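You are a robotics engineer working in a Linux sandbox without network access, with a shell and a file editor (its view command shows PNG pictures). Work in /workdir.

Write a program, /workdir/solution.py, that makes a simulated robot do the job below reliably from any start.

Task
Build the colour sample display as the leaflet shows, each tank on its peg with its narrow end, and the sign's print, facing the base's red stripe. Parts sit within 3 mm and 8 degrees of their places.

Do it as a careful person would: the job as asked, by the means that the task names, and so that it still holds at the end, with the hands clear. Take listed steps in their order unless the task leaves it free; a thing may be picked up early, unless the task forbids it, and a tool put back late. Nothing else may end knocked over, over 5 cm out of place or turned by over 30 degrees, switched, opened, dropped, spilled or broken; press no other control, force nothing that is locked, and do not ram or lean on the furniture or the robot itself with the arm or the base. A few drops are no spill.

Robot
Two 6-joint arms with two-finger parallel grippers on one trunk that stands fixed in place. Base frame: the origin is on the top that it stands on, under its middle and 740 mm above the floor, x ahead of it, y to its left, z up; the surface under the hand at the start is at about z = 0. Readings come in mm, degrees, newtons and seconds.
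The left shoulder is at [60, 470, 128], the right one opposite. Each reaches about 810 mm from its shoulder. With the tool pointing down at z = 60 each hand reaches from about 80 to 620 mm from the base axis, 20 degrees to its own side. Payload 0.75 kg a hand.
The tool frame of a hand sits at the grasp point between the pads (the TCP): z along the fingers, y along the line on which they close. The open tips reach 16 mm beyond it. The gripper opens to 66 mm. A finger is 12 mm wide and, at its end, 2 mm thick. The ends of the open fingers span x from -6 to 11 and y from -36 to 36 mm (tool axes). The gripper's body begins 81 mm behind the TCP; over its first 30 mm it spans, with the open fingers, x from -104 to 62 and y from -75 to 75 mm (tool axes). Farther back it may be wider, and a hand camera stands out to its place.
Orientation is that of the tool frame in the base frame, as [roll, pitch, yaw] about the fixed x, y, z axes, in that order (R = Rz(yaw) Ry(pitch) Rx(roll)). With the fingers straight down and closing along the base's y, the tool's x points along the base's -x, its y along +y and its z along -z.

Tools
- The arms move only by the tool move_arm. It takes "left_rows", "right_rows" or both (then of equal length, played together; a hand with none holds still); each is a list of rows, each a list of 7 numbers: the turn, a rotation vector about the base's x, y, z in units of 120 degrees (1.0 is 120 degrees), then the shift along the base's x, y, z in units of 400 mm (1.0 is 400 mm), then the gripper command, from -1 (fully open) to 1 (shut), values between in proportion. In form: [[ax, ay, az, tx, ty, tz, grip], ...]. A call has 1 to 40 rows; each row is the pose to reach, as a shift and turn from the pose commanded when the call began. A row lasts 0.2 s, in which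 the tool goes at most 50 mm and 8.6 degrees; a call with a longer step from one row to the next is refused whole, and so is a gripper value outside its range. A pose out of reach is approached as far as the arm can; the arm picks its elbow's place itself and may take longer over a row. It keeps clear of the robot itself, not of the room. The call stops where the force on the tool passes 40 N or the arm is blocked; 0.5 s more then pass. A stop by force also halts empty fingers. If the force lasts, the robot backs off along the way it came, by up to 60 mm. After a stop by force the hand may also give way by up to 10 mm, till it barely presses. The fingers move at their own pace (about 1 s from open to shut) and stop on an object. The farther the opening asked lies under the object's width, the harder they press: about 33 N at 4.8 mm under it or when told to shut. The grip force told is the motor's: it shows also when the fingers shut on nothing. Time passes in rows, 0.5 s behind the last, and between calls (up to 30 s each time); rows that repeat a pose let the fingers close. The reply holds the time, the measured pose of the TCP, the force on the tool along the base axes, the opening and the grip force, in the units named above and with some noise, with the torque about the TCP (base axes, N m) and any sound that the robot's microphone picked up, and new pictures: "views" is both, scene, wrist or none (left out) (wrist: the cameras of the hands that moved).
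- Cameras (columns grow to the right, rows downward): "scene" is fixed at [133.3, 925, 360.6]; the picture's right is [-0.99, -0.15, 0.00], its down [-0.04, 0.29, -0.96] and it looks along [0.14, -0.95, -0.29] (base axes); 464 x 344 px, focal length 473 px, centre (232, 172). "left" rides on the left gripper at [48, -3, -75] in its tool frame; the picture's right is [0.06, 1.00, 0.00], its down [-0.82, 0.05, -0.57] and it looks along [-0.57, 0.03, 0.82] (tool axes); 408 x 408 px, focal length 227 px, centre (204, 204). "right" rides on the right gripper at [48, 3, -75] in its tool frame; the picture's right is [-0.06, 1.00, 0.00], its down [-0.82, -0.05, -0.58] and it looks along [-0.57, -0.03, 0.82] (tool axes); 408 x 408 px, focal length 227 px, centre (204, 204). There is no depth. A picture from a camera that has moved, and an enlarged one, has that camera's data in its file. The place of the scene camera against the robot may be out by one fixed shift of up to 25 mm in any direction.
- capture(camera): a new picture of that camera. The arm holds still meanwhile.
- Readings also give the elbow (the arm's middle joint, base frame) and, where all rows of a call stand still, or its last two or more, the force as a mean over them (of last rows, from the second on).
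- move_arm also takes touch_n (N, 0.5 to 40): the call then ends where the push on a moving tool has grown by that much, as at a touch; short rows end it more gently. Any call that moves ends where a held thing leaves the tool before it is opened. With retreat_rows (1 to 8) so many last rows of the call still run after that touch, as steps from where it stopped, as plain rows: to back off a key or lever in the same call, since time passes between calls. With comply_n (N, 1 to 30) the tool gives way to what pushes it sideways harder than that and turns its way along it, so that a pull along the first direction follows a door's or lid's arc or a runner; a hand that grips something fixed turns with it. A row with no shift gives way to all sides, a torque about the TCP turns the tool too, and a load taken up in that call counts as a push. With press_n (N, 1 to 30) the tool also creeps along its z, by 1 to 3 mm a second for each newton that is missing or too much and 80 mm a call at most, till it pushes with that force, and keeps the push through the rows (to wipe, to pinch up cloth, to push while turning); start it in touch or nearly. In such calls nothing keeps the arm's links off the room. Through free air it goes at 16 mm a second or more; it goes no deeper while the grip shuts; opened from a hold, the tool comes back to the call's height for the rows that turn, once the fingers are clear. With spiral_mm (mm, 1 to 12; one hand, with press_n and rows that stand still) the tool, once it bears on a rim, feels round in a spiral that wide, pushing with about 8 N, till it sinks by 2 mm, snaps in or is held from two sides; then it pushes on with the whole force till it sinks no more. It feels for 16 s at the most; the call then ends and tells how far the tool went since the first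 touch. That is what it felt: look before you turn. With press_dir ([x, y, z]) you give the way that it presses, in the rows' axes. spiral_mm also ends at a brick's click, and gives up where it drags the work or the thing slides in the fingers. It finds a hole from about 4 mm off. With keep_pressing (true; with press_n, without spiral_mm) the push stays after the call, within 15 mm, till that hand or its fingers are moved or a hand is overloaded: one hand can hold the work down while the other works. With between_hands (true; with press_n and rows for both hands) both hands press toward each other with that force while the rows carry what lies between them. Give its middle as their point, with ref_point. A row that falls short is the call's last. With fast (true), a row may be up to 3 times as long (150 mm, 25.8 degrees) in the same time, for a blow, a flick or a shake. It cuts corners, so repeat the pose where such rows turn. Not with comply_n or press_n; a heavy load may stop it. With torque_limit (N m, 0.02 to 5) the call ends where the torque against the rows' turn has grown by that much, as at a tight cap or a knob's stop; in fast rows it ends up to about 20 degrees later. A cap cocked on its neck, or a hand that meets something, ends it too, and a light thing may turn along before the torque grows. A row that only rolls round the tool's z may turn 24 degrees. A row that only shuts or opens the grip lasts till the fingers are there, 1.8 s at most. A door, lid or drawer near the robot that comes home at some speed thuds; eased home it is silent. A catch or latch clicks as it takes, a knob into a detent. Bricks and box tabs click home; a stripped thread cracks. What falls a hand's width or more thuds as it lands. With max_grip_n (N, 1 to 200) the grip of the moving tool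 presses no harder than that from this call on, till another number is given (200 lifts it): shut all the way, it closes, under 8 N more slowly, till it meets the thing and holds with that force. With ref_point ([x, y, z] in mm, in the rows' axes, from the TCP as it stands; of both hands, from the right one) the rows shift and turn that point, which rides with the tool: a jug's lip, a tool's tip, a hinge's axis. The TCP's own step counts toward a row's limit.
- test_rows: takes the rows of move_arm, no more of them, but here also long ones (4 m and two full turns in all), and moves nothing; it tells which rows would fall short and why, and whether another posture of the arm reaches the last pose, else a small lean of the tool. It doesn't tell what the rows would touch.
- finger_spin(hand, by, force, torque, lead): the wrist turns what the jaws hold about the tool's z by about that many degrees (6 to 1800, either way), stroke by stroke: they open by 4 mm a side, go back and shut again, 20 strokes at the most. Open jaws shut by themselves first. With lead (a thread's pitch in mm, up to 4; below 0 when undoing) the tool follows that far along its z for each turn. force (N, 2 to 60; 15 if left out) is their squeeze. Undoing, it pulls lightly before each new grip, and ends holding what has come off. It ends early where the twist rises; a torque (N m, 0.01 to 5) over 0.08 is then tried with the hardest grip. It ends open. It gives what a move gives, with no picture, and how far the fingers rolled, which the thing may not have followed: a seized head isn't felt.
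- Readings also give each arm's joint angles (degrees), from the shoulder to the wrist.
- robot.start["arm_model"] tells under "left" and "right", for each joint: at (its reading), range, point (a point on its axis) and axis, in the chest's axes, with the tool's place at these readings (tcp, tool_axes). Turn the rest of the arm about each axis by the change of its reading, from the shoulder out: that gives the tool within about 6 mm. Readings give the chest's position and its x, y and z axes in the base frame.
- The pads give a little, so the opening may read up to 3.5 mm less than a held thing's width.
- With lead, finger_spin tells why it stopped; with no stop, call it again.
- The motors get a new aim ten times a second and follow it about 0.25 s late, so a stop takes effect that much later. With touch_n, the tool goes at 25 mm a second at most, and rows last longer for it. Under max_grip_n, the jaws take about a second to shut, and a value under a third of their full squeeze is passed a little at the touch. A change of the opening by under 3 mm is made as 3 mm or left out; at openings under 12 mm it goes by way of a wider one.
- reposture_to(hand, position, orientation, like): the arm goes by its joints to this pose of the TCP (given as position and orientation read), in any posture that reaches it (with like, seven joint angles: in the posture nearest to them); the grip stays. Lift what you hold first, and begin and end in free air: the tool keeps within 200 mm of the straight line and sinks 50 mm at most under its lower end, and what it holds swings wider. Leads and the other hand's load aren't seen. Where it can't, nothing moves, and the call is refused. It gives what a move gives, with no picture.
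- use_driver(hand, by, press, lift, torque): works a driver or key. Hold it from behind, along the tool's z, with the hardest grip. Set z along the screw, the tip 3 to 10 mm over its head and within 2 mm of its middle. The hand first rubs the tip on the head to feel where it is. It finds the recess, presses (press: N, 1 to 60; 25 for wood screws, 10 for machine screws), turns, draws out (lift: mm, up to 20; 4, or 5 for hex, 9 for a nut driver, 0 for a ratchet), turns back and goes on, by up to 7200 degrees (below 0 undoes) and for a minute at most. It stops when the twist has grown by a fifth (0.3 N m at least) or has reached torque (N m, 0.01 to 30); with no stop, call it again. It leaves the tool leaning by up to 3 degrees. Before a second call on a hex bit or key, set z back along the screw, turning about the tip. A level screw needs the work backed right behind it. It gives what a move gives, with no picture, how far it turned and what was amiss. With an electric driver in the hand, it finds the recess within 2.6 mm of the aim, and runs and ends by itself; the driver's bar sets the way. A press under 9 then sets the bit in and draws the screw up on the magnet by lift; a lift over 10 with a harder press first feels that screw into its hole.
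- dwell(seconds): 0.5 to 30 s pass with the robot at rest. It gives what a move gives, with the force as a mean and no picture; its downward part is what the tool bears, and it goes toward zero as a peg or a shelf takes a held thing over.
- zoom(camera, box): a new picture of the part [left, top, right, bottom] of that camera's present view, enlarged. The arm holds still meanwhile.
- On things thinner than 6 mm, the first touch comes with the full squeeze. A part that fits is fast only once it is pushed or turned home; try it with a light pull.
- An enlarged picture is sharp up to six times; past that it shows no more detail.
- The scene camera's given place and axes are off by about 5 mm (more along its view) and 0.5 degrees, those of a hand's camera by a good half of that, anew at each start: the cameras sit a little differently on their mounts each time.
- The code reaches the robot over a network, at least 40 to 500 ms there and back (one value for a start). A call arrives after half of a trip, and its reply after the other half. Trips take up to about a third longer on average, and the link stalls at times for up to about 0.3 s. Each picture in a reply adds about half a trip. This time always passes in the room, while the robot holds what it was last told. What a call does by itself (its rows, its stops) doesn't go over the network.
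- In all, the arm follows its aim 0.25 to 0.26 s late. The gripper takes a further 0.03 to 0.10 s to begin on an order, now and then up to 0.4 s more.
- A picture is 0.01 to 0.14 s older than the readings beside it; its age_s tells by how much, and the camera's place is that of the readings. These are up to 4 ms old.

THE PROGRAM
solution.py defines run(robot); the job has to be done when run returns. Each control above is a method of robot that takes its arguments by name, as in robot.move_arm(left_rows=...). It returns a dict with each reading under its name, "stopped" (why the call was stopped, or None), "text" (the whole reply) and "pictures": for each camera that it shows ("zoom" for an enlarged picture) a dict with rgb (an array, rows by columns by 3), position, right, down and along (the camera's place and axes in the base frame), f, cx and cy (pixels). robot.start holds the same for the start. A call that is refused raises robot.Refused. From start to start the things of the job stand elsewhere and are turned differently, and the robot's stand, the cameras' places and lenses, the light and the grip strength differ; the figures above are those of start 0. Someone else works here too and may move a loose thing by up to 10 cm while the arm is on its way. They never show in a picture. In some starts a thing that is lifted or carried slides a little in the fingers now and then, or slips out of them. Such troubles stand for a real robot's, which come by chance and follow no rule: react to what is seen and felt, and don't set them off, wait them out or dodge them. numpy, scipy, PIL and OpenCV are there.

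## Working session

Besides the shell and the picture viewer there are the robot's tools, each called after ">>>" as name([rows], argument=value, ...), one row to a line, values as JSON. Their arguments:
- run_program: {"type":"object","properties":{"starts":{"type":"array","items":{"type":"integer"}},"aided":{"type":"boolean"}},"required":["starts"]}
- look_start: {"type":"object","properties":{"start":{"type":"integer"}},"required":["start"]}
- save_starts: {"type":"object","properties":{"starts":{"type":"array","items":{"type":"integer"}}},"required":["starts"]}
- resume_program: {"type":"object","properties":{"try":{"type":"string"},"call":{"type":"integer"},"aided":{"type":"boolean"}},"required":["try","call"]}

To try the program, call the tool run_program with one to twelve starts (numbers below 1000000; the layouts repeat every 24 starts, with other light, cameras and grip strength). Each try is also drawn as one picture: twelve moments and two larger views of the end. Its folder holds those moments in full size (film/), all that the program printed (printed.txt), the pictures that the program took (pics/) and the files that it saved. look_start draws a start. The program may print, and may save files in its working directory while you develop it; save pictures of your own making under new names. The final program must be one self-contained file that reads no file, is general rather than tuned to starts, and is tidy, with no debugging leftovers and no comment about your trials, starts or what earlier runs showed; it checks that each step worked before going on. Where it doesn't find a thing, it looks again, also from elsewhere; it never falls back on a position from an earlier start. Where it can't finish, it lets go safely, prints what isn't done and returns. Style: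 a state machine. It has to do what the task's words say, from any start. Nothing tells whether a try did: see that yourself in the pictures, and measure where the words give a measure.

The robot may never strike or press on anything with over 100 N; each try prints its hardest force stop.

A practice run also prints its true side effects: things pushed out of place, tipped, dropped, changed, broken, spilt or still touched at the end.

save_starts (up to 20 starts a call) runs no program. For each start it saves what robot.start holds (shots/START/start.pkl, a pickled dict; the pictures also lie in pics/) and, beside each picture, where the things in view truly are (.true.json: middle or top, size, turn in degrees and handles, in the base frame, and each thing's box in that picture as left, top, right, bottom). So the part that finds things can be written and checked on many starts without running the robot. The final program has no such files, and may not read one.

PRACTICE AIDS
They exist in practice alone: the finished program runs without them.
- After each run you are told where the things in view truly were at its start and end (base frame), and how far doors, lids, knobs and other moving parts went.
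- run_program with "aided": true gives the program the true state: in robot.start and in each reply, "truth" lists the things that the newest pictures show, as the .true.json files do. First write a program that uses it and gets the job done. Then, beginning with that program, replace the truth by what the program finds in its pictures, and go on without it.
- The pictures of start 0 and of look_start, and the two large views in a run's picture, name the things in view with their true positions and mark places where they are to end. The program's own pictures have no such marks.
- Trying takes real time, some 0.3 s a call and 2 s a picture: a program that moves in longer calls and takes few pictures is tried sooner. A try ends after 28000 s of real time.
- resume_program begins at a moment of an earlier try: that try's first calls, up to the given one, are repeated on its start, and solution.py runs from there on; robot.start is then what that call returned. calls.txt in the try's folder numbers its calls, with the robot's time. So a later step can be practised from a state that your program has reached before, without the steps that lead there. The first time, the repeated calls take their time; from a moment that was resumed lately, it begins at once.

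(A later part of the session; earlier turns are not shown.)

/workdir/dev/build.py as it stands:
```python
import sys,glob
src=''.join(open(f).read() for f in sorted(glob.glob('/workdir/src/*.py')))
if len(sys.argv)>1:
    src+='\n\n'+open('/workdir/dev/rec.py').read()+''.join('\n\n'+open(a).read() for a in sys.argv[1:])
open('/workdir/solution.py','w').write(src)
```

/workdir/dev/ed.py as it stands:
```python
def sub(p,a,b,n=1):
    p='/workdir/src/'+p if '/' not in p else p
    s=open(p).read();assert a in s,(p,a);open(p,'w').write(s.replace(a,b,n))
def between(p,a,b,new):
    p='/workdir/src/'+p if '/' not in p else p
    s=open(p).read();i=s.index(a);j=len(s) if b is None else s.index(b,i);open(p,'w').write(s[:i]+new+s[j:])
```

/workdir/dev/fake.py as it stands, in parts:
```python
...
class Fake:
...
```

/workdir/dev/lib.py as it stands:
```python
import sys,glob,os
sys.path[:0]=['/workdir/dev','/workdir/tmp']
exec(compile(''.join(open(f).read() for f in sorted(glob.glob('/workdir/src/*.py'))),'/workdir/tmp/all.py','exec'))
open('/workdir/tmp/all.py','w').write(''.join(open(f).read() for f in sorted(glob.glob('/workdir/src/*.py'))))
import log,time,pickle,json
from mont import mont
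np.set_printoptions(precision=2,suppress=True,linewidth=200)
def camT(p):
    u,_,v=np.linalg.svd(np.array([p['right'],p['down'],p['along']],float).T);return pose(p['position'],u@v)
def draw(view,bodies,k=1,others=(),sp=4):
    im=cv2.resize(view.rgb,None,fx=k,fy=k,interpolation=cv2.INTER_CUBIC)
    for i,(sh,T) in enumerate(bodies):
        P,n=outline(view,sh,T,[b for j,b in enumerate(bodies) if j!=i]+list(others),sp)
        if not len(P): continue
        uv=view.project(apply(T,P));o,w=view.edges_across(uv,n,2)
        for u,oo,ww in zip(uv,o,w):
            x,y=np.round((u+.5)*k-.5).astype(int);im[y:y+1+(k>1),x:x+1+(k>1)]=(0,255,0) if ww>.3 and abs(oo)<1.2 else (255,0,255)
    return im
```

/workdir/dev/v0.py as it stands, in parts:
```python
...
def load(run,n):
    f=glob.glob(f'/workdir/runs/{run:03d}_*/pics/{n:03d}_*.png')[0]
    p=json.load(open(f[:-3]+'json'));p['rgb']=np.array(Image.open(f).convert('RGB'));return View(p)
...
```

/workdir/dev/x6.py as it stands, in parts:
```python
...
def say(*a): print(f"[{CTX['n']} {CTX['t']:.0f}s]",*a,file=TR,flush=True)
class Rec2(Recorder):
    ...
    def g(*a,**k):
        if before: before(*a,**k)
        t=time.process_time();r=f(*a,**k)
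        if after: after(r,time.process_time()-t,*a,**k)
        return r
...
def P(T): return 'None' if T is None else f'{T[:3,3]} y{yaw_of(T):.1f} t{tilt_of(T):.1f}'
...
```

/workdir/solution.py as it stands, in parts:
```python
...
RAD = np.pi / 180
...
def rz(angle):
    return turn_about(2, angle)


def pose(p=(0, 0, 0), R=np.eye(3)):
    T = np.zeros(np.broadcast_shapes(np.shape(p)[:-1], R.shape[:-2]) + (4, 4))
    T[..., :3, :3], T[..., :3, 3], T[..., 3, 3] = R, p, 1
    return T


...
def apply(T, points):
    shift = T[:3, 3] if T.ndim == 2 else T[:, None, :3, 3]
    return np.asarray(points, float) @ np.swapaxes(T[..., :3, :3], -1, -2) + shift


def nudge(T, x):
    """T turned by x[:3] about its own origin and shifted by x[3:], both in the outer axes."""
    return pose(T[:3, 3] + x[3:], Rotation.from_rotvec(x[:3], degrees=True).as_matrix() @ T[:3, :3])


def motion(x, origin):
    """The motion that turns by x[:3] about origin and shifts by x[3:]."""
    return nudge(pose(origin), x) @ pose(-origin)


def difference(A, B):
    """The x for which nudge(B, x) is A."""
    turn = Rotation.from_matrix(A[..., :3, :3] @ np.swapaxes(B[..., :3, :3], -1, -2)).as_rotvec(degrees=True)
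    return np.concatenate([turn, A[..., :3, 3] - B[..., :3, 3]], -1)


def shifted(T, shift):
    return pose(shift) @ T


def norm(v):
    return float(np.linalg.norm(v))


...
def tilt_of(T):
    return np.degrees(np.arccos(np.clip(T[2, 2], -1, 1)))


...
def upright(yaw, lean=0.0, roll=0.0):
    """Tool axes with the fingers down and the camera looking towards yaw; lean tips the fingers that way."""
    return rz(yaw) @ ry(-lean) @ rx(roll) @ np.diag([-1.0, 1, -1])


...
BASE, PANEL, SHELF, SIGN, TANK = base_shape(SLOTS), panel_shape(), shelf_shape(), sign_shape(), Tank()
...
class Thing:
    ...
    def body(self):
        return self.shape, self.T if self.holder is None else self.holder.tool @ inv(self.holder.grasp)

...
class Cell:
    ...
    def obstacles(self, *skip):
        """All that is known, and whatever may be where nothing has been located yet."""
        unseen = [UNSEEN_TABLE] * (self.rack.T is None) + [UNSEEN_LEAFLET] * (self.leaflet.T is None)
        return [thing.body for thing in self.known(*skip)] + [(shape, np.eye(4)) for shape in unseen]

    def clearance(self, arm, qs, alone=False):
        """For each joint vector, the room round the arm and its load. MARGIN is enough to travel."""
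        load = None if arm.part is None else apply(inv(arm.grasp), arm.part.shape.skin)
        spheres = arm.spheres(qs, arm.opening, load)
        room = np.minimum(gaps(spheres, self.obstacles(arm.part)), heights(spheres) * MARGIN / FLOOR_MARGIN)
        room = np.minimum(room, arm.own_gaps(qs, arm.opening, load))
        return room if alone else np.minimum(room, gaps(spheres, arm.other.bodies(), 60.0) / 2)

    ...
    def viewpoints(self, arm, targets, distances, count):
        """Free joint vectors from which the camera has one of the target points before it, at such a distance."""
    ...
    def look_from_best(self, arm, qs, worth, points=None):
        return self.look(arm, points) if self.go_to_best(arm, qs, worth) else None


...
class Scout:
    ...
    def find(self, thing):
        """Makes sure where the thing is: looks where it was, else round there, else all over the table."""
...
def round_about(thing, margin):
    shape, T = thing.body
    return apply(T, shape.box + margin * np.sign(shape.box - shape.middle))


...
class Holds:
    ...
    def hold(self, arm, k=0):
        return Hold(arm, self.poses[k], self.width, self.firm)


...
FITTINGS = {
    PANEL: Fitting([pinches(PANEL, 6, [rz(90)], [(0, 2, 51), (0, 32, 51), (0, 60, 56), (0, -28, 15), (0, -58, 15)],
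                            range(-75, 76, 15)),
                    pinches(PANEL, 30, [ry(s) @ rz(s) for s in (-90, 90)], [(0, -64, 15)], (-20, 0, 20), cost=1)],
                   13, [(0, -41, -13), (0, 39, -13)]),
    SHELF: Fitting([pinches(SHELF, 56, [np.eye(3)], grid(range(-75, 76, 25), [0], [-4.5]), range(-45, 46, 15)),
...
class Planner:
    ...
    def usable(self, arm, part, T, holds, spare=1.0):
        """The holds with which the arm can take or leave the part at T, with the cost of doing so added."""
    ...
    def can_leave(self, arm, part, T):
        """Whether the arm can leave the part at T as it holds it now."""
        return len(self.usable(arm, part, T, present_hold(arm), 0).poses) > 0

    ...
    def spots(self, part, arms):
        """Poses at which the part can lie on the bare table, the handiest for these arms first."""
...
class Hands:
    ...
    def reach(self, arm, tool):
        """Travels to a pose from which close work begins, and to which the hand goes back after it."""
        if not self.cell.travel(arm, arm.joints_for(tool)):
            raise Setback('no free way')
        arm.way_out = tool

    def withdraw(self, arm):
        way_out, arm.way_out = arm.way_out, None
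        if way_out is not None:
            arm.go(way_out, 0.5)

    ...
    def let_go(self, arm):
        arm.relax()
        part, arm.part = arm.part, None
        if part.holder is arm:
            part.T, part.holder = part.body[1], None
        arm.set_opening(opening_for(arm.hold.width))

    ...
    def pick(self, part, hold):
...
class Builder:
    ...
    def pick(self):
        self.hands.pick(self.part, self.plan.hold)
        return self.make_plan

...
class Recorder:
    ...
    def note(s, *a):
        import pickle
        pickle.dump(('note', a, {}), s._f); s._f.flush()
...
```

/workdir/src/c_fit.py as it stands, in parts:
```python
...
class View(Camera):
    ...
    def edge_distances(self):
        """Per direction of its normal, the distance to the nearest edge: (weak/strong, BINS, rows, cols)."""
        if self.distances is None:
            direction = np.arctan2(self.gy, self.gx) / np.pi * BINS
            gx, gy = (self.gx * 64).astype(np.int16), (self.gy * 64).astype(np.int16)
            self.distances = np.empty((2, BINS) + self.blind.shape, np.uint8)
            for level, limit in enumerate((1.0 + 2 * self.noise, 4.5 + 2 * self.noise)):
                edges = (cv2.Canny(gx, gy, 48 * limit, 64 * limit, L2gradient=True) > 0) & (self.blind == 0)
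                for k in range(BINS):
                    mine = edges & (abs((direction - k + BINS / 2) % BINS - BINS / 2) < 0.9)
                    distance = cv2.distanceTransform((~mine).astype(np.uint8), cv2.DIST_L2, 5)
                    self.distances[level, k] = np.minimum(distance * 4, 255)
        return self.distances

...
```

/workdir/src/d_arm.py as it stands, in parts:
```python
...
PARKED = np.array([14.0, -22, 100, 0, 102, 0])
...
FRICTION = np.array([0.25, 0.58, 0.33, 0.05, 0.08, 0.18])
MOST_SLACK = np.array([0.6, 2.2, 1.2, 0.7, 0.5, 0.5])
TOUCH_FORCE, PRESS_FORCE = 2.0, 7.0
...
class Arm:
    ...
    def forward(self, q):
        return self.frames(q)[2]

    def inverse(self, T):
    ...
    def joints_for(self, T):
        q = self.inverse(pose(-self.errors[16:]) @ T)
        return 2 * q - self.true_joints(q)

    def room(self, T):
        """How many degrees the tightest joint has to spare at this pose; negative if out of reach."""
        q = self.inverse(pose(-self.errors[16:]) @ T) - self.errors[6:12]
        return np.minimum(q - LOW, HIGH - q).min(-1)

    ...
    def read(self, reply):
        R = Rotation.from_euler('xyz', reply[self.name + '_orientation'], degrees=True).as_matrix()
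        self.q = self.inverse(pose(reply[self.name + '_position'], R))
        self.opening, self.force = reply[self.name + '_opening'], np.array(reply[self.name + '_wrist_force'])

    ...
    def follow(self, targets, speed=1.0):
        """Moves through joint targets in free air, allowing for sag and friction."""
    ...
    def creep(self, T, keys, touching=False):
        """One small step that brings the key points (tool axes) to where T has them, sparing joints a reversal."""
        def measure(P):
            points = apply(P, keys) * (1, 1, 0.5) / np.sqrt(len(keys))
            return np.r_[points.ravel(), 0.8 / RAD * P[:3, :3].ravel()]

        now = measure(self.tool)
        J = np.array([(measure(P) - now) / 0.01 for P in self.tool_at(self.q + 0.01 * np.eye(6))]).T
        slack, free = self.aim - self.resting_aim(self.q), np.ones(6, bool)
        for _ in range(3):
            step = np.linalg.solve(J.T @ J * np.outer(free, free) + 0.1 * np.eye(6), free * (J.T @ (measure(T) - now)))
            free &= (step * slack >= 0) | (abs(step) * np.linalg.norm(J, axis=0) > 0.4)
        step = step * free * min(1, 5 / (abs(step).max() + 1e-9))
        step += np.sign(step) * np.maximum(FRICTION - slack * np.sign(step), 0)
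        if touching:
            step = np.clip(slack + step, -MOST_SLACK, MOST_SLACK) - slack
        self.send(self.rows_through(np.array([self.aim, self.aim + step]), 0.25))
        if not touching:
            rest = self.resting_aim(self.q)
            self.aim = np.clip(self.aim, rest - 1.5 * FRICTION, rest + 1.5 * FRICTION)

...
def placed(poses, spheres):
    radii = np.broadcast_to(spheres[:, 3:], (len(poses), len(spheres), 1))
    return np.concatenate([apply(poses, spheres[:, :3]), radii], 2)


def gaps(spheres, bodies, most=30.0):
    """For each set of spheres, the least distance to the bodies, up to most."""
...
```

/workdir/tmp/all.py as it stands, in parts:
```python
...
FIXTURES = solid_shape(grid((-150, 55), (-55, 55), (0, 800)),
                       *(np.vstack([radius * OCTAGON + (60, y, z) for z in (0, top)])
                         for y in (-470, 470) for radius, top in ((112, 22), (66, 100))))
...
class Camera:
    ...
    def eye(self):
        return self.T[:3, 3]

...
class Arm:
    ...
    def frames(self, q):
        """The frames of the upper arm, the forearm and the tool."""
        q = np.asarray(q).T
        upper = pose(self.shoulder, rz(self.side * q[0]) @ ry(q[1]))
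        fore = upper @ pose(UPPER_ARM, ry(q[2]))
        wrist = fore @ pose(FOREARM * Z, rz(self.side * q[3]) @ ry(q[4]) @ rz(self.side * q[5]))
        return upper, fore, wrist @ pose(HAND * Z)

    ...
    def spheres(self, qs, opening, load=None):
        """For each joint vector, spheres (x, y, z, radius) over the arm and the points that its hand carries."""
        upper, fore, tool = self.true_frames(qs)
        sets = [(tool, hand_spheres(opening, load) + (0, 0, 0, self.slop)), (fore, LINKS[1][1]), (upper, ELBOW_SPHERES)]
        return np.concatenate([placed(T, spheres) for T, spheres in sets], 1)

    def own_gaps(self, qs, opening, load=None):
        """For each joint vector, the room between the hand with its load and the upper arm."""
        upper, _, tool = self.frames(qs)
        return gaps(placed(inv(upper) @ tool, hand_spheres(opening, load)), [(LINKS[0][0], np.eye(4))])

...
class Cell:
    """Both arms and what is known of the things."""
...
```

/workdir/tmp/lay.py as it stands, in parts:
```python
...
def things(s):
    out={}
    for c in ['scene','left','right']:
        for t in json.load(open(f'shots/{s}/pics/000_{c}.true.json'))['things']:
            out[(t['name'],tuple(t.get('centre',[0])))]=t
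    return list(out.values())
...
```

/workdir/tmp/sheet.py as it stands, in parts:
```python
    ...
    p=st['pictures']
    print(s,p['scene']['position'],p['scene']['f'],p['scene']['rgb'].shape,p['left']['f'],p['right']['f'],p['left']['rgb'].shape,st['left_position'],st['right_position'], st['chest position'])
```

```bash
cd /workdir && cat > dev/e1.py <<'EOF'
from ed import *
sub('c_fit.py',"np.minimum(distance * 4, 255)","4 * np.minimum(distance, 63)")
between('d_arm.py',"        now = measure(self.tool)\n","        J = np.array(","""        if touching:
            turn = difference(T, self.tool)[:3]
            T = motion(np.r_[turn * min(MOST_TURN / norm(turn) - 1, 0), 0, 0, 0], apply(T, keys).mean(0)) @ T
        now = measure(self.tool)
""")
sub('d_arm.py',"            step = np.clip(slack + step, -MOST_SLACK, MOST_SLACK) - slack\n","            step += np.clip(slack, -MOST_SLACK, MOST_SLACK) - slack\n")
sub('d_arm.py',"MOST_SLACK = np.array([0.6, 2.2, 1.2, 0.7, 0.5, 0.5])","MOST_SLACK, MOST_TURN = np.array([0.5, 2.0, 0.9, 0.6, 0.4, 0.4]), 0.7")
EOF
python3 -c "import sys;sys.path.insert(0,'dev');exec(open('dev/e1.py').read())"
cat > dev/x7.py <<'EOF'
def collide(robot,b):
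    c=b.cell;a=c.right;a.follow(PARKED[None]);out=[];rng=c.rng
    for i in range(100000):
        if len(out)>=1100: break
        if len(out)<700: r,az=rng.uniform(105,200),rng.uniform(-50,110)*RAD;p=a.shoulder*(1,1,0)+(r*np.cos(az),r*np.sin(az),rng.uniform(5,220))
        else: p=rng.uniform((40,-220,5),(200,60,250))
        T=pose(p,upright(rng.uniform(-180,180),rng.uniform(-45,55),rng.uniform(-35,35)))
        if a.room(T)<3: continue
        x=difference(T,a.forward(a.aim))/([120]*3+[400]*3)
        try: r=robot._r.test_rows(right_rows=[[*map(float,x),-1.0]])
        except robot.Refused as e: say(e);continue
        out.append((T,a.inverse(T),r['text']))
    pickle.dump(out,open('collide.pkl','wb'))
def drops(robot,b):
    c=b.cell;rng=np.random.default_rng(int(robot.start['left_position'][0]*10))
    def true(part): return next((t for t in CTX['last'].get('truth') or [] if part.colour+' sample' in t['name']),None)
    for part in c.tanks:
        for trial in range(4):
            try:
                b.part=part
                if not b.scout.find(part): break
                hs=[(a,b.planner.usable(a,part,part.T,FITTINGS[TANK].holds[0])) for a in c.arms];hs=[(a,h) for a,h in hs if len(h.poses)]
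                if not hs: break
                a,h=min(hs,key=lambda x:x[1].costs[0]);b.hands.pick(part,h.hold(a))
                spot=next(T for T in b.planner.spots(part,[a]) if b.planner.can_leave(a,part,T) and gaps(placed(T[None],np.zeros((1,4))),c.obstacles(part),99)[0]>45)
                for _ in range(50):
                    tool=nudge(shifted(spot@a.grasp,rng.uniform(70,130)*Z),np.r_[rng.normal(0,12+12*trial,2),0,0,0,0])
                    if a.room(tool)>5 and c.clearance(a,a.joints_for(tool)[None])[0]>10: break
                b.hands.reach(a,tool);a.way_out=None;T0=part.body[1];b.hands.let_go(a);robot.dwell(seconds=2);part.T=spot
                t=None
                for k in range(3):
                    qs=c.viewpoints(a,part.T[None,:3,3],(300,420) if t is None else (170,330),40)
                    v=c.look_from_best(a,qs,lambda cam:rng.random(),None if t is None else round_about(part,25));t=true(part) or t
                    if t: part.T=pose(np.array(t['centre'])*(1,1,0),rz(t['yaw']))
                    if t and t['tilt']<10: break
                say('DROP',part.name,f'h {T0[2,3]:.0f} tilt {tilt_of(T0):.0f}',t,t and norm(t['centre'][:2]-T0[:2,3]))
                if t is None or t['tilt']>10:
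                    for k in range(3):
                        c.look_from_best(a,c.viewpoints(a,part.T[None,:3,3],(170,330),40),lambda cam:rng.random(),round_about(part,25))
                        robot.note('fallen',c.things.index(part),CTX['n'],true(part))
                    break
            except (Setback,StopIteration) as e:
                say('setback',e)
                for a in c.arms:
                    if a.part: b.hands.let_go(a)
                    b.hands.withdraw(a)
def hook(robot,b):
    if abs(robot.start['left_position'][0]-287.5)<0.3 and abs(robot.start['right_position'][0]-318.2)<0.3: b.survey=lambda:collide(robot,b)
    else: b.choose_part=lambda:drops(robot,b)
HOOKS={'cell':hook}
EOF
python3 dev/build.py dev/x6.py dev/x7.py; python3 -c "import ast;ast.parse(open('solution.py').read())"
```

```text
(no output)
```

>>> run_program(starts=[0,2,10,13,17,18], aided=true)

```text
start 0: the program ran to its end; ended at 201 s after 1101 calls; force stops 0; side effects: none; picture: runs/017_start0/film.png
truly, at the start (base frame, mm): black display base middle [227.0, 12.0, 10.0], turned -170.0 degrees; stepped side panel middle [333.0, 395.0, 64.0], turned -98.0 degrees; stepped side panel middle [339.0, 440.0, 64.0], turned -98.0 degrees; pegged shelf middle [261.0, 238.0, 20.0], turned 4.0 degrees; pegged shelf middle [279.0, -164.0, 23.0], turned 9.0 degrees; red sample tank middle [427.0, -39.0, 13.0], turned -91.0 degrees; orange sample tank middle [364.0, -290.0, 13.0], turned 129.0 degrees; yellow sample tank middle [571.0, -222.0, 13.0], turned -38.0 degrees; green sample tank middle [208.0, -266.0, 13.0], turned -85.0 degrees; blue sample tank middle [123.0, -280.0, 13.0], turned 34.0 degrees; purple sample tank middle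 [284.0, -338.0, 13.0], turned -86.0 degrees; black sample tank middle [418.0, -428.0, 13.0], turned 107.0 degrees; white sample tank middle [457.0, -351.0, 13.0], turned -11.0 degrees; teal header sign middle [317.0, 352.0, 40.0], turned -8.0 degrees; shelf rest middle [279.0, -164.0, 8.0], turned 9.0 degrees; shelf rest middle [377.0, 231.0, 8.0], turned -19.0 degrees
truly, at the end (base frame, mm): black display base middle [227.0, 12.0, 10.0], turned -170.0 degrees; stepped side panel middle [333.0, 395.0, 64.0], turned -98.0 degrees; stepped side panel middle [339.0, 440.0, 64.0], turned -98.0 degrees; pegged shelf middle [261.0, 238.0, 20.0], turned 4.0 degrees; pegged shelf middle [279.0, -164.0, 23.0], turned 9.0 degrees; red sample tank middle [427.0, -39.0, 13.0], turned -91.0 degrees; orange sample tank middle [364.0, -290.0, 13.0], turned 129.0 degrees; yellow sample tank middle [571.0, -222.0, 13.0], turned -38.0 degrees; green sample tank middle [208.0, -266.0, 13.0], turned -85.0 degrees; blue sample tank middle [123.0, -280.0, 13.0], turned 34.0 degrees; purple sample tank middle [284.0, -338.0, 13.0], turned -86.0 degrees; black sample tank middle [418.0, -428.0, 13.0], turned 107.0 degrees; white sample tank middle [457.0, -351.0, 13.0], turned -11.0 degrees; teal header sign middle [317.0, 352.0, 40.0], turned -8.0 degrees; shelf rest middle [279.0, -164.0, 8.0], turned 9.0 degrees; shelf rest middle [377.0, 231.0, 8.0], turned -19.0 degrees

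start 2: the program ran to its end; ended at 745 s after 394 calls; force stops 0; side effects: none; picture: runs/017_start2/film.png
truly, at the start (base frame, mm): black display base middle [326.0, -72.0, 10.0], turned -91.0 degrees; stepped side panel middle [296.0, 325.0, 64.0], turned -88.0 degrees; stepped side panel middle [295.0, 370.0, 64.0], turned -88.0 degrees; pegged shelf middle [197.0, 168.0, 23.0], turned 169.0 degrees; pegged shelf middle [124.0, -271.0, 16.0], turned 2.0 degrees; red sample tank middle [461.0, -432.0, 13.0], turned 77.0 degrees; orange sample tank middle [466.0, -131.0, 13.0], turned -70.0 degrees; yellow sample tank middle [303.0, -398.0, 13.0], turned 50.0 degrees; green sample tank middle [495.0, -568.0, 13.0], turned -91.0 degrees; blue sample tank middle [614.0, -353.0, 13.0], turned -20.0 degrees; purple sample tank middle [472.0, -261.0, 13.0], turned -173.0 degrees; black sample tank middle [561.0, -452.0, 13.0], turned 118.0 degrees; white sample tank middle [486.0, -341.0, 13.0], turned -171.0 degrees; teal header sign middle [289.0, 280.0, 40.0], turned 2.0 degrees; shelf rest middle [265.0, 169.0, 8.0], turned -2.0 degrees; shelf rest middle [305.0, -266.0, 8.0], turned -3.0 degrees
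truly, at the end (base frame, mm): black display base middle [326.0, -72.0, 10.0], turned -91.0 degrees; stepped side panel middle [296.0, 325.0, 64.0], turned -88.0 degrees; stepped side panel middle [295.0, 370.0, 64.0], turned -88.0 degrees; pegged shelf middle [197.0, 168.0, 23.0], turned 169.0 degrees; pegged shelf middle [124.0, -271.0, 16.0], turned 2.0 degrees; red sample tank middle [497.0, -410.0, 12.0], turned -61.0 degrees; orange sample tank middle [418.0, -358.0, 13.0], turned 161.0 degrees; yellow sample tank middle [193.0, -430.0, 13.0], turned -2.0 degrees; green sample tank middle [28.0, -65.0, 13.0], turned -48.0 degrees; blue sample tank middle [196.0, -154.0, 12.0], turned 51.0 degrees; purple sample tank middle [265.0, -431.0, 13.0], turned 110.0 degrees; black sample tank middle [629.0, 240.0, 12.0], turned 43.0 degrees; white sample tank middle [383.0, -402.0, 13.0], turned 162.0 degrees; teal header sign middle [289.0, 280.0, 40.0], turned 2.0 degrees; pink vinyl roll middle [711.0, 322.0, 153.0], turned -120.0 degrees; teal vinyl stripe middle [402.0, 436.0, 70.0], turned -180.0 degrees

start 10: the program ran to its end; ended at 692 s after 388 calls; force stops 0; side effects: none; picture: runs/017_start10/film.png
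truly, at the start (base frame, mm): black display base middle [416.0, -7.0, 10.0], turned -77.0 degrees; stepped side panel middle [388.0, 354.0, 64.0], turned -76.0 degrees; stepped side panel middle [377.0, 397.0, 64.0], turned -76.0 degrees; pegged shelf middle [374.0, 206.0, 23.0], turned -4.0 degrees; pegged shelf middle [373.0, -235.0, 23.0], turned 3.0 degrees; red sample tank middle [278.0, -324.0, 13.0], turned 41.0 degrees; orange sample tank middle [466.0, -338.0, 13.0], turned 179.0 degrees; yellow sample tank middle [543.0, -486.0, 13.0], turned -143.0 degrees; green sample tank middle [190.0, -170.0, 13.0], turned -168.0 degrees; blue sample tank middle [411.0, -409.0, 13.0], turned 27.0 degrees; purple sample tank middle [569.0, -298.0, 13.0], turned 97.0 degrees; black sample tank middle [204.0, -420.0, 13.0], turned 163.0 degrees; white sample tank middle [200.0, -65.0, 13.0], turned -70.0 degrees; teal header sign middle [391.0, 308.0, 40.0], turned 14.0 degrees; shelf rest middle [373.0, -235.0, 8.0], turned 3.0 degrees; sample display leaflet middle [659.0, 9.0, 133.0], turned -93.0 degrees
truly, at the end (base frame, mm): black display base middle [416.0, -7.0, 10.0], turned -77.0 degrees; stepped side panel middle [389.0, 353.0, 64.0], turned -76.0 degrees; stepped side panel middle [378.0, 397.0, 64.0], turned -76.0 degrees; pegged shelf middle [374.0, 206.0, 23.0], turned -4.0 degrees; pegged shelf middle [373.0, -235.0, 23.0], turned 3.0 degrees; orange sample tank middle [303.0, -404.0, 13.0], turned 144.0 degrees; yellow sample tank middle [427.0, -602.0, 13.0], turned 152.0 degrees; green sample tank middle [451.0, -440.0, 13.0], turned 128.0 degrees; blue sample tank middle [253.0, 5.0, 12.0], turned -34.0 degrees; purple sample tank middle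 [299.0, -307.0, 12.0], turned -29.0 degrees; black sample tank middle [204.0, -420.0, 13.0], turned 163.0 degrees; white sample tank middle [283.0, -470.0, 13.0], turned 23.0 degrees; teal header sign middle [392.0, 305.0, 40.0], turned 14.0 degrees; teal vinyl stripe middle [402.0, 486.0, 70.0], turned -180.0 degrees; short black film piece middle [380.0, 562.0, 70.0], turned -180.0 degrees; liner block middle [459.0, 570.0, 35.0], turned -90.0 degrees

start 13: the program ran to its end; ended at 848 s after 500 calls; force stops 0; side effects: none; picture: runs/017_start13/film.png
truly, at the start (base frame, mm): black display base middle [279.0, 34.0, 10.0], turned -23.0 degrees; stepped side panel middle [349.0, 407.0, 64.0], turned -75.0 degrees; stepped side panel middle [338.0, 450.0, 64.0], turned -75.0 degrees; pegged shelf middle [237.0, 245.0, 23.0], turned 3.0 degrees; pegged shelf middle [334.0, -204.0, 23.0], turned 1.0 degrees; red sample tank middle [142.0, -209.0, 13.0], turned -99.0 degrees; orange sample tank middle [419.0, -272.0, 13.0], turned 76.0 degrees; yellow sample tank middle [516.0, -437.0, 13.0], turned 89.0 degrees; blue sample tank middle [388.0, -367.0, 13.0], turned -87.0 degrees; purple sample tank middle [224.0, -395.0, 13.0], turned 171.0 degrees; black sample tank middle [254.0, -305.0, 13.0], turned 124.0 degrees; white sample tank middle [527.0, -237.0, 13.0], turned -143.0 degrees; teal header sign middle [352.0, 361.0, 40.0], turned 15.0 degrees; sample display leaflet middle [591.0, 71.0, 133.0], turned -93.0 degrees; shelf rest middle [334.0, -204.0, 8.0], turned 1.0 degrees; shelf rest middle [237.0, 245.0, 8.0], turned 3.0 degrees
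truly, at the end (base frame, mm): black display base middle [279.0, 34.0, 10.0], turned -23.0 degrees; stepped side panel middle [349.0, 407.0, 64.0], turned -75.0 degrees; stepped side panel middle [338.0, 450.0, 64.0], turned -75.0 degrees; pegged shelf middle [237.0, 245.0, 23.0], turned 3.0 degrees; pegged shelf middle [334.0, -205.0, 23.0], turned 1.0 degrees; red sample tank middle [309.0, -322.0, 13.0], turned -124.0 degrees; orange sample tank middle [505.0, -382.0, 12.0], turned -23.0 degrees; yellow sample tank middle [228.0, -132.0, 13.0], turned -162.0 degrees; green sample tank middle [342.0, -389.0, 12.0], turned 168.0 degrees; blue sample tank middle [341.0, -155.0, 12.0], turned -13.0 degrees; purple sample tank middle [592.0, -532.0, 13.0], turned -120.0 degrees; black sample tank middle [378.0, -478.0, 13.0], turned -19.0 degrees; white sample tank middle [440.0, -310.0, 13.0], turned -177.0 degrees; teal header sign middle [352.0, 361.0, 40.0], turned 15.0 degrees; teal vinyl stripe middle [352.0, 536.0, 70.0], turned -180.0 degrees; short black film piece middle [330.0, 612.0, 70.0], turned -180.0 degrees

start 17: the program ran to its end; ended at 839 s after 407 calls; force stops 0; side effects: none; picture: runs/017_start17/film.png
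truly, at the start (base frame, mm): black display base middle [293.0, 31.0, 10.0], turned -80.0 degrees; stepped side panel middle [316.0, 413.0, 64.0], turned -87.0 degrees; stepped side panel middle [314.0, 458.0, 64.0], turned -87.0 degrees; pegged shelf middle [280.0, 254.0, 23.0], turned -5.0 degrees; pegged shelf middle [391.0, -185.0, 23.0], turned 3.0 degrees; red sample tank middle [639.0, -210.0, 13.0], turned 110.0 degrees; orange sample tank middle [53.0, -188.0, 13.0], turned 151.0 degrees; yellow sample tank middle [484.0, -406.0, 13.0], turned -5.0 degrees; green sample tank middle [237.0, -328.0, 13.0], turned 32.0 degrees; purple sample tank middle [464.0, -30.0, 13.0], turned 112.0 degrees; black sample tank middle [324.0, -308.0, 13.0], turned 11.0 degrees; white sample tank middle [421.0, -370.0, 13.0], turned 46.0 degrees; teal header sign middle [310.0, 368.0, 40.0], turned 3.0 degrees; shelf rest middle [352.0, 238.0, 8.0], turned -11.0 degrees; sample display leaflet middle [641.0, 89.0, 133.0], turned -94.0 degrees; shelf rest middle [391.0, -185.0, 8.0], turned 3.0 degrees
truly, at the end (base frame, mm): black display base middle [293.0, 31.0, 10.0], turned -80.0 degrees; stepped side panel middle [316.0, 413.0, 64.0], turned -87.0 degrees; stepped side panel middle [314.0, 458.0, 64.0], turned -87.0 degrees; pegged shelf middle [280.0, 254.0, 23.0], turned -5.0 degrees; pegged shelf middle [391.0, -185.0, 23.0], turned 3.0 degrees; red sample tank middle [450.0, -488.0, 13.0], turned -98.0 degrees; orange sample tank middle [353.0, -274.0, 12.0], turned -102.0 degrees; yellow sample tank middle [487.0, -252.0, 13.0], turned 47.0 degrees; green sample tank middle [181.0, -383.0, 12.0], turned 76.0 degrees; blue sample tank middle [322.0, -374.0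, 13.0], turned -47.0 degrees; purple sample tank middle [88.0, -93.0, 13.0], turned 89.0 degrees; black sample tank middle [256.0, -360.0, 13.0], turned -82.0 degrees; white sample tank middle [455.0, -436.0, 13.0], turned 66.0 degrees; teal header sign middle [310.0, 368.0, 40.0], turned 3.0 degrees; teal vinyl stripe middle [402.0, 536.0, 70.0], turned -180.0 degrees; slotted rack middle [307.0, 413.0, 9.0], turned -87.0 degrees

start 18: the program ran to its end; ended at 782 s after 445 calls; force stops 0; side effects: none; picture: runs/017_start18/film.png
truly, at the start (base frame, mm): black display base middle [358.0, -23.0, 10.0], turned -85.0 degrees; stepped side panel middle [378.0, 382.0, 64.0], turned -90.0 degrees; stepped side panel middle [378.0, 427.0, 64.0], turned -90.0 degrees; pegged shelf middle [331.0, 216.0, 23.0], turned 9.0 degrees; pegged shelf middle [424.0, -221.0, 23.0], turned 0.0 degrees; red sample tank middle [352.0, -364.0, 13.0], turned 76.0 degrees; orange sample tank middle [558.0, -305.0, 13.0], turned 149.0 degrees; yellow sample tank middle [344.0, -504.0, 13.0], turned 90.0 degrees; green sample tank middle [208.0, -166.0, 13.0], turned -123.0 degrees; blue sample tank middle [473.0, -425.0, 13.0], turned 14.0 degrees; purple sample tank middle [512.0, -105.0, 13.0], turned -132.0 degrees; black sample tank middle [372.0, -303.0, 13.0], turned -104.0 degrees; white sample tank middle [104.0, -340.0, 13.0], turned 49.0 degrees; teal header sign middle [369.0, 337.0, 40.0], turned 0.0 degrees; shelf rest middle [424.0, -221.0, 8.0], turned 0.0 degrees; shelf rest middle [347.0, 233.0, 8.0], turned 15.0 degrees
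truly, at the end (base frame, mm): black display base middle [358.0, -23.0, 10.0], turned -85.0 degrees; stepped side panel middle [378.0, 382.0, 64.0], turned -90.0 degrees; stepped side panel middle [378.0, 427.0, 64.0], turned -90.0 degrees; pegged shelf middle [332.0, 217.0, 23.0], turned 8.0 degrees; pegged shelf middle [424.0, -221.0, 23.0], turned 0.0 degrees; red sample tank middle [211.0, -226.0, 13.0], turned -122.0 degrees; orange sample tank middle [157.0, 159.0, 12.0], turned 152.0 degrees; yellow sample tank middle [343.0, -509.0, 13.0], turned 99.0 degrees; green sample tank middle [-23.0, -271.0, 12.0], turned 111.0 degrees; blue sample tank middle [501.0, -355.0, 13.0], turned -4.0 degrees; purple sample tank middle [313.0, -483.0, 13.0], turned 104.0 degrees; black sample tank middle [233.0, -395.0, 13.0], turned 126.0 degrees; white sample tank middle [104.0, -340.0, 13.0], turned 49.0 degrees; teal header sign middle [369.0, 337.0, 40.0], turned 0.0 degrees; short black film piece middle [380.0, 562.0, 70.0], turned -180.0 degrees; teal vinyl stripe middle [402.0, 486.0, 70.0], turned -180.0 degrees
```

```bash
cd /workdir/runs; grep -h "DROP\|setback" 017_start*/trace.txt | sed -E "s/'name': '[a-z ]*', //; s/'size': \[[^]]*\], //; s/^\[[0-9]* [0-9]*s\] DROP//" | awk '{print}' | cut -c1-150 | grep -v "'tilt': 0," ; grep -h DROP 017_start*/trace.txt | grep -c "'tilt': 0,";  grep -h DROP 017_start*/trace.txt | grep "'tilt': 0," | awk '{printf "%s/%.0f ", $9,$NF}'
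```

```text
 blue tank h 97 tilt 18 {'centre': [253.0, 5.0, 12.0], 'yaw': -34.0, 'tilt': 125, 'foot_top_z': [-11.0, 34.0]} 71.32232342238025
[125 271s] setback the fingers did not shut on the part
 purple tank h 106 tilt 34 {'centre': [294.0, -305.0, 12.0], 'yaw': -32.0, 'tilt': 125, 'foot_top_z': [-11.0, 34.0]} 63.16958196426381
[185 365s] setback row 4 (row 4: the arm would meet the robot's body; short by 11.0 mm and 0.0 degrees)
[193 378s] setback row 4 (row 4: the arm would meet the robot's body; short by 13.0 mm and 0.0 degrees)
[201 389s] setback row 4 (row 4: the arm would meet the robot's body; short by 9.0 mm and 0.0 degrees)
[209 400s] setback row 4 (row 4: the arm would meet the robot's body; short by 13.0 mm and 0.0 degrees)
 white tank h 127 tilt 22 {'centre': [283.0, -470.0, 13.0], 'yaw': 23.0, 'tilt': 103, 'foot_top_z': [-7.0, 32.0]} 4.616267068439195
 red tank h 120 tilt 22 {'centre': [64.0, -262.0, 12.0], 'yaw': 76.0, 'tilt': 104, 'foot_top_z': [-10.0, 34.0]} 19.502298395624155
 orange tank h 75 tilt 11 {'centre': [303.0, -404.0, 13.0], 'yaw': 144.0, 'tilt': 98, 'foot_top_z': [-5.0, 31.0]} 4.381938851133077
 yellow tank h 88 tilt 40 {'centre': [427.0, -602.0, 13.0], 'yaw': 152.0, 'tilt': 103, 'foot_top_z': [-7.0, 32.0]} 114.09129701526597
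 green tank h 95 tilt 19 {'centre': [451.0, -440.0, 13.0], 'yaw': 128.0, 'tilt': 98, 'foot_top_z': [-5.0, 31.0]} 88.03235184530713
 blue tank h 87 tilt 26 {'centre': [341.0, -155.0, 12.0], 'yaw': -13.0, 'tilt': 104, 'foot_top_z': [-10.0, 34.0]} 111.61102511027771
 purple tank h 129 tilt 32 {'centre': [592.0, -532.0, 13.0], 'yaw': -120.0, 'tilt': 103, 'foot_top_z': [-7.0, 32.0]} 176.27860196053112
 black tank h 132 tilt 37 {'centre': [378.0, -478.0, 13.0], 'yaw': -19.0, 'tilt': 103, 'foot_top_z': [-7.0, 32.0]} 35.43774581741481
 white tank h 82 tilt 33 {'centre': [440.0, -310.0, 13.0], 'yaw': -177.0, 'tilt': 103, 'foot_top_z': [-7.0, 32.0]} 86.50634251728268
 red tank h 90 tilt 11 {'centre': [309.0, -322.0, 13.0], 'yaw': -124.0, 'tilt': 103, 'foot_top_z': [-7.0, 32.0]} 16.889356980137272
 orange tank h 97 tilt 54 {'centre': [505.0, -382.0, 12.0], 'yaw': -23.0, 'tilt': 104, 'foot_top_z': [-9.0, 33.0]} 25.93520347316889
 yellow tank h 134 tilt 52 {'centre': [228.0, -132.0, 13.0], 'yaw': -162.0, 'tilt': 106, 'foot_top_z': [-5.0, 31.0]} 63.75731835935609
 green tank h 91 tilt 14 {'centre': [342.0, -389.0, 12.0], 'yaw': 168.0, 'tilt': 125, 'foot_top_z': [-11.0, 34.0]} 32.82785941363953
 blue tank h 77 tilt 13 {'centre': [322.0, -374.0, 13.0], 'yaw': -47.0, 'tilt': 103, 'foot_top_z': [-7.0, 32.0]} 57.367944654880574
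[183 452s] setback the fingers did not shut on the part
 purple tank h 112 tilt 23 {'centre': [88.0, -93.0, 13.0], 'yaw': 89.0, 'tilt': 98, 'foot_top_z': [-5.0, 31.0]} 36.51701712675795
 black tank h 118 tilt 18 {'centre': [254.0, -358.0, 13.0], 'yaw': -83.0, 'tilt': 167, 'foot_top_z': [-4.0, 31.0]} 84.96051098290627
 white tank h 115 tilt 5 {'centre': [455.0, -436.0, 13.0], 'yaw': 66.0, 'tilt': 103, 'foot_top_z': [-7.0, 32.0]} 25.886497699327887
 red tank h 75 tilt 17 {'centre': [450.0, -488.0, 13.0], 'yaw': -98.0, 'tilt': 103, 'foot_top_z': [-7.0, 32.0]} 92.29583201229855
 orange tank h 116 tilt 7 {'centre': [353.0, -274.0, 12.0], 'yaw': -102.0, 'tilt': 163, 'foot_top_z': [-8.0, 32.0]} 59.97626851820894
 yellow tank h 86 tilt 11 {'centre': [487.0, -252.0, 13.0], 'yaw': 47.0, 'tilt': 98, 'foot_top_z': [-5.0, 31.0]} 60.383321436235896
 green tank h 86 tilt 18 {'centre': [181.0, -383.0, 12.0], 'yaw': 76.0, 'tilt': 125, 'foot_top_z': [-11.0, 34.0]} 41.5072181874252
 blue tank h 74 tilt 25 {'centre': [501.0, -355.0, 13.0], 'yaw': -4.0, 'tilt': 103, 'foot_top_z': [-7.0, 32.0]} 70.91916229349133
 purple tank h 109 tilt 40 {'centre': [313.0, -483.0, 13.0], 'yaw': 104.0, 'tilt': 176, 'foot_top_z': [-2.0, 28.0]} 97.07124767881683
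 black tank h 85 tilt 22 {'centre': [233.0, -395.0, 13.0], 'yaw': 126.0, 'tilt': 98, 'foot_top_z': [-5.0, 31.0]} 26.65434742601665
[216 406s] setback row 4 (row 4: the arm would meet the robot's body; short by 11.0 mm and 0.0 degrees)
[224 417s] setback row 4 (row 4: the arm would meet the robot's body; short by 13.0 mm and 0.0 degrees)
[232 429s] setback row 4 (row 4: the arm would meet the robot's body; short by 17.0 mm and 0.0 degrees)
[240 439s] setback row 4 (row 4: the arm would meet the robot's body; short by 17.0 mm and 0.0 degrees)
 red tank h 110 tilt 42 {'centre': [209.0, -222.0, 13.0], 'yaw': -122.0, 'tilt': 103, 'foot_top_z': [-7.0, 32.0]} 91.6034482804511
 orange tank h 121 tilt 52 {'centre': [157.0, 159.0, 12.0], 'yaw': 152.0, 'tilt': 139, 'foot_top_z': [-14.0, 37.0]} 157.31273721330052
 green tank h 77 tilt 27 {'centre': [-23.0, -271.0, 12.0], 'yaw': 111.0, 'tilt': 125, 'foot_top_z': [-11.0, 34.0]} 104.84141481180065
 blue tank h 102 tilt 19 {'centre': [196.0, -154.0, 12.0], 'yaw': 51.0, 'tilt': 125, 'foot_top_z': [-11.0, 34.0]} 40.599709372842455
 purple tank h 93 tilt 16 {'centre': [265.0, -430.0, 13.0], 'yaw': 110.0, 'tilt': 103, 'foot_top_z': [-7.0, 32.0]} 50.20807613195049
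 black tank h 117 tilt 62 {'centre': [629.0, 240.0, 12.0], 'yaw': 43.0, 'tilt': 139, 'foot_top_z': [-14.0, 37.0]} 142.97420995371166
 white tank h 81 tilt 20 {'centre': [383.0, -402.0, 13.0], 'yaw': 162.0, 'tilt': 103, 'foot_top_z': [-7.0, 32.0]} 57.435160800765416
 red tank h 95 tilt 35 {'centre': [497.0, -410.0, 12.0], 'yaw': -61.0, 'tilt': 139, 'foot_top_z': [-14.0, 37.0]} 72.88237445581414
 orange tank h 81 tilt 19 {'centre': [418.0, -358.0, 13.0], 'yaw': 161.0, 'tilt': 103, 'foot_top_z': [-7.0, 32.0]} 46.5352332006214
 yellow tank h 120 tilt 8 {'centre': [193.0, -430.0, 13.0], 'yaw': -2.0, 'tilt': 103, 'foot_top_z': [-7.0, 32.0]} 67.68501016226047
30
20/30 8/32 17/13 15/7 26/25 9/8 10/43 12/6 5/11 24/131 15/30 5/18 21/15 18/14 4/4 14/17 22/19 23/22 4/3 20/6 5/14 27/163 23/8 4/9 12/26 11/15 7/7 8/59 24/16 21/125 
```

```bash
cd /workdir/dev && cat > s4.py <<'EOF'
from fake import *
import re,collections
D=pickle.load(open('/workdir/runs/017_start0/collide.pkl','rb'));c=Cell(Fake(0));a=c.right
print(collections.Counter(re.sub(r'[-\d.]+','#',t)[:200] for _,_,t in D).most_common(8))
EOF
python3 s4.py
```

```text
[('every row is in reach', 794), ('right hand would fall short: row # (row #: joint # at its end (# is at the shoulder); short by # mm and # degrees; another posture of the arm reaches the last pose)', 97), ("right hand would fall short: row # (row #: the arm would meet the robot's body; short by # mm and # degrees; no clear posture reaches the last pose from here)", 90), ("right hand would fall short: row # (row #: the arm would meet the robot's body; short by # mm and # degrees; no clear posture reaches the last pose from here; it does with the tool turned by [#, #, #]", 76), ('right hand would fall short: row # (row #: the arm would meet the other arm; short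 by # mm and # degrees; no clear posture reaches the last pose from here; it does with the tool turned by [#, #, #] de', 15), ('right hand would fall short: row # (row #: joint # at its end (# is at the shoulder); short by # mm and # degrees; no clear posture reaches the last pose from here; it does with the tool turned by [#,', 9), ("right hand would fall short: row # (row #: the arm would meet the robot's body; short by # mm and # degrees; another posture of the arm reaches the last pose)", 9), ('right hand would fall short: row # (row #: joint # at its end (# is at the shoulder); short by # mm and # degrees; no clear posture reaches the last pose from here)', 5)]
```

```bash
cd /workdir/dev && cat > s4.py <<'EOF'
from fake import *
import re,collections
D=pickle.load(open('/workdir/runs/017_start0/collide.pkl','rb'));c=Cell(Fake(0));a=c.right;a.slop=0
def cls(t): return 0 if t.startswith('every') else 1 if "robot's body" in t and 'another posture' not in t else -1
for name,S in(('shoulder',D[:700]),('trunk',D[700:])):
    S=[(T,q,cls(t),t) for T,q,t in S if cls(t)>=0];T=np.array([s[0] for s in S]);y=np.array([s[2] for s in S]);q=np.array([s[1] for s in S])
    print(name,len(S),y.sum())
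    if name=='shoulder':
        best=[]
        for b0 in range(0,140,10):
          for b1 in range(b0,260,20):
            for x in (-20,-10,0,10):
              for top in range(60,400,20):
                pts=apply(T,np.array([(x,0,-b) for b in np.linspace(b0,b1,6)]))-a.shoulder*(1,1,0)
                d=np.sqrt(pts[...,0]**2+pts[...,1]**2+np.maximum(pts[...,2]-top,0)**2).min(1)
                o=np.argsort(d);err=np.cumsum(y[o]==0)+(y.sum()-np.cumsum(y[o]));k=err.argmin();best.append((err[k],b0,b1,x,top,d[o][k],d[y==1].max(),d[y==0].min()))
        for b in sorted(best)[:6]: print(b)
        sp=a.spheres(q,44);g=np.minimum(gaps(sp,[(FIXTURES,np.eye(4))],99),a.own_gaps(q,44));print('mine',np.sort(g[y==1])[-20:],np.percentile(g[y==0],[1,10,30,50]))
    else:
        sp=a.spheres(q,44);g=gaps(sp,[(FIXTURES,np.eye(4))],99);print('mine',np.sort(g[y==1])[-30:],np.sort(g[y==0])[:30])
        for s,gg in zip(S,g):
            if s[2]==1 and gg>0: print(s[0][:3,3],s[0][:3,2],s[1],gg,s[3][60:120])
EOF
python3 s4.py
```

```text
shoulder 635 137
(np.int64(44), 80, 80, 0, 60, np.float64(181.51155065255327), np.float64(200.20041759064347), np.float64(153.3763857562961))
(np.int64(44), 80, 100, 0, 60, np.float64(181.51155065255327), np.float64(200.20041759064347), np.float64(153.3763857562961))
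(np.int64(44), 80, 120, 0, 60, np.float64(181.51155065255327), np.float64(200.20041759064347), np.float64(153.3763857562961))
(np.int64(44), 80, 140, 0, 60, np.float64(181.51155065255327), np.float64(200.20041759064347), np.float64(153.3763857562961))
(np.int64(44), 80, 160, 0, 60, np.float64(181.51155065255327), np.float64(200.20041759064347), np.float64(153.3763857562961))
(np.int64(44), 80, 180, 0, 60, np.float64(181.51155065255327), np.float64(200.20041759064347), np.float64(153.3763857562961))
mine [ 8.    8.    9.    9.58 10.   10.   10.   10.   10.26 11.   11.2  12.48 14.   15.   16.   19.06 21.27 24.25 25.08 26.  ] [-26.05  -4.8   15.81  30.  ]
trunk 325 29
mine [-92 -91 -90 -87 -87 -86 -86 -81 -79 -79 -78 -77 -69 -65 -64 -64 -63 -63 -61 -60 -59 -56 -56 -56 -49 -39 -36 -35  -1] [-86 -84 -84 -81 -80 -76 -75 -75 -75 -73 -73 -65 -62 -62 -60 -58 -58 -57 -53 -52 -52 -51 -51 -51 -51 -50 -48 -48 -45 -45]
```

```bash
cd /workdir/dev && cat > s5.py <<'EOF'
from fake import *
D=pickle.load(open('/workdir/runs/017_start0/collide.pkl','rb'));c=Cell(Fake(0));a=c.right;a.slop=0
def cls(t): return 0 if t.startswith('every') else 1 if "robot's body" in t and 'another posture' not in t else -1
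S=[(T,q,cls(t),t) for T,q,t in D[:700] if cls(t)>=0];T=np.array([s[0] for s in S]);y=np.array([s[2] for s in S]);q=np.array([s[1] for s in S])
up,fo,_=a.frames(q);feat={}
def seg(P,A,B):
    t=np.clip(((P-A)*(B-A)).sum(-1)/(((B-A)**2).sum(-1)+1e-9),0,1);return np.linalg.norm(P-A-t[:,None]*(B-A),axis=1)
sh=a.shoulder*(1,1,0)
for b in range(-10,210,10):
  for x in range(-100,61,20):
   for yy in (0,30,60):
    Ps=[apply(T,np.array([(x,s*yy,-b)]))[:,0] for s in(-1,1)]
    for top in range(0,200,20):
        feat['base',b,x,yy,top]=np.min([seg(P,sh+0*P,sh+top*Z+0*P) for P in Ps],0)
        feat['cyl',b,x,yy,top]=np.min([np.hypot(np.maximum(np.hypot(*(P-sh)[:,:2].T)-80,0),np.maximum(P[:,2]-top,0)) for P in Ps],0)
        feat['box',b,x,yy,top]=np.min([np.linalg.norm(np.maximum(abs(P-sh)-(80,80,top),0),axis=1) for P in Ps],0)
    feat['upper',b,x,yy]=np.min([seg(P,up[:,:3,3],fo[:,:3,3]) for P in Ps],0)
left=y==1
for it in range(7):
    k=max(feat,key=lambda k:(left&(feat[k]<np.sort(feat[k][y==0])[1])).sum());th=np.sort(feat[k][y==0])[1];n=(left&(feat[k]<th)).sum();left&=~(feat[k]<th);print(k,th,n,left.sum())
EOF
python3 s5.py
```

```text
('cyl', 0, 0, 30, 60) 48.08343130175851 104 33
('cyl', 80, 0, 30, 80) 74.73506965240672 26 7
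('cyl', 70, -20, 30, 140) 37.24358850191317 3 4
('box', -10, 20, 30, 80) 9.810073555703465 2 2
('cyl', -10, -100, 0, 0) 17.887320283118513 1 1
('box', 10, 20, 60, 40) 17.909878775476784 1 0
('base', -10, -100, 0, 0) 68.51548715807712 0 0
```

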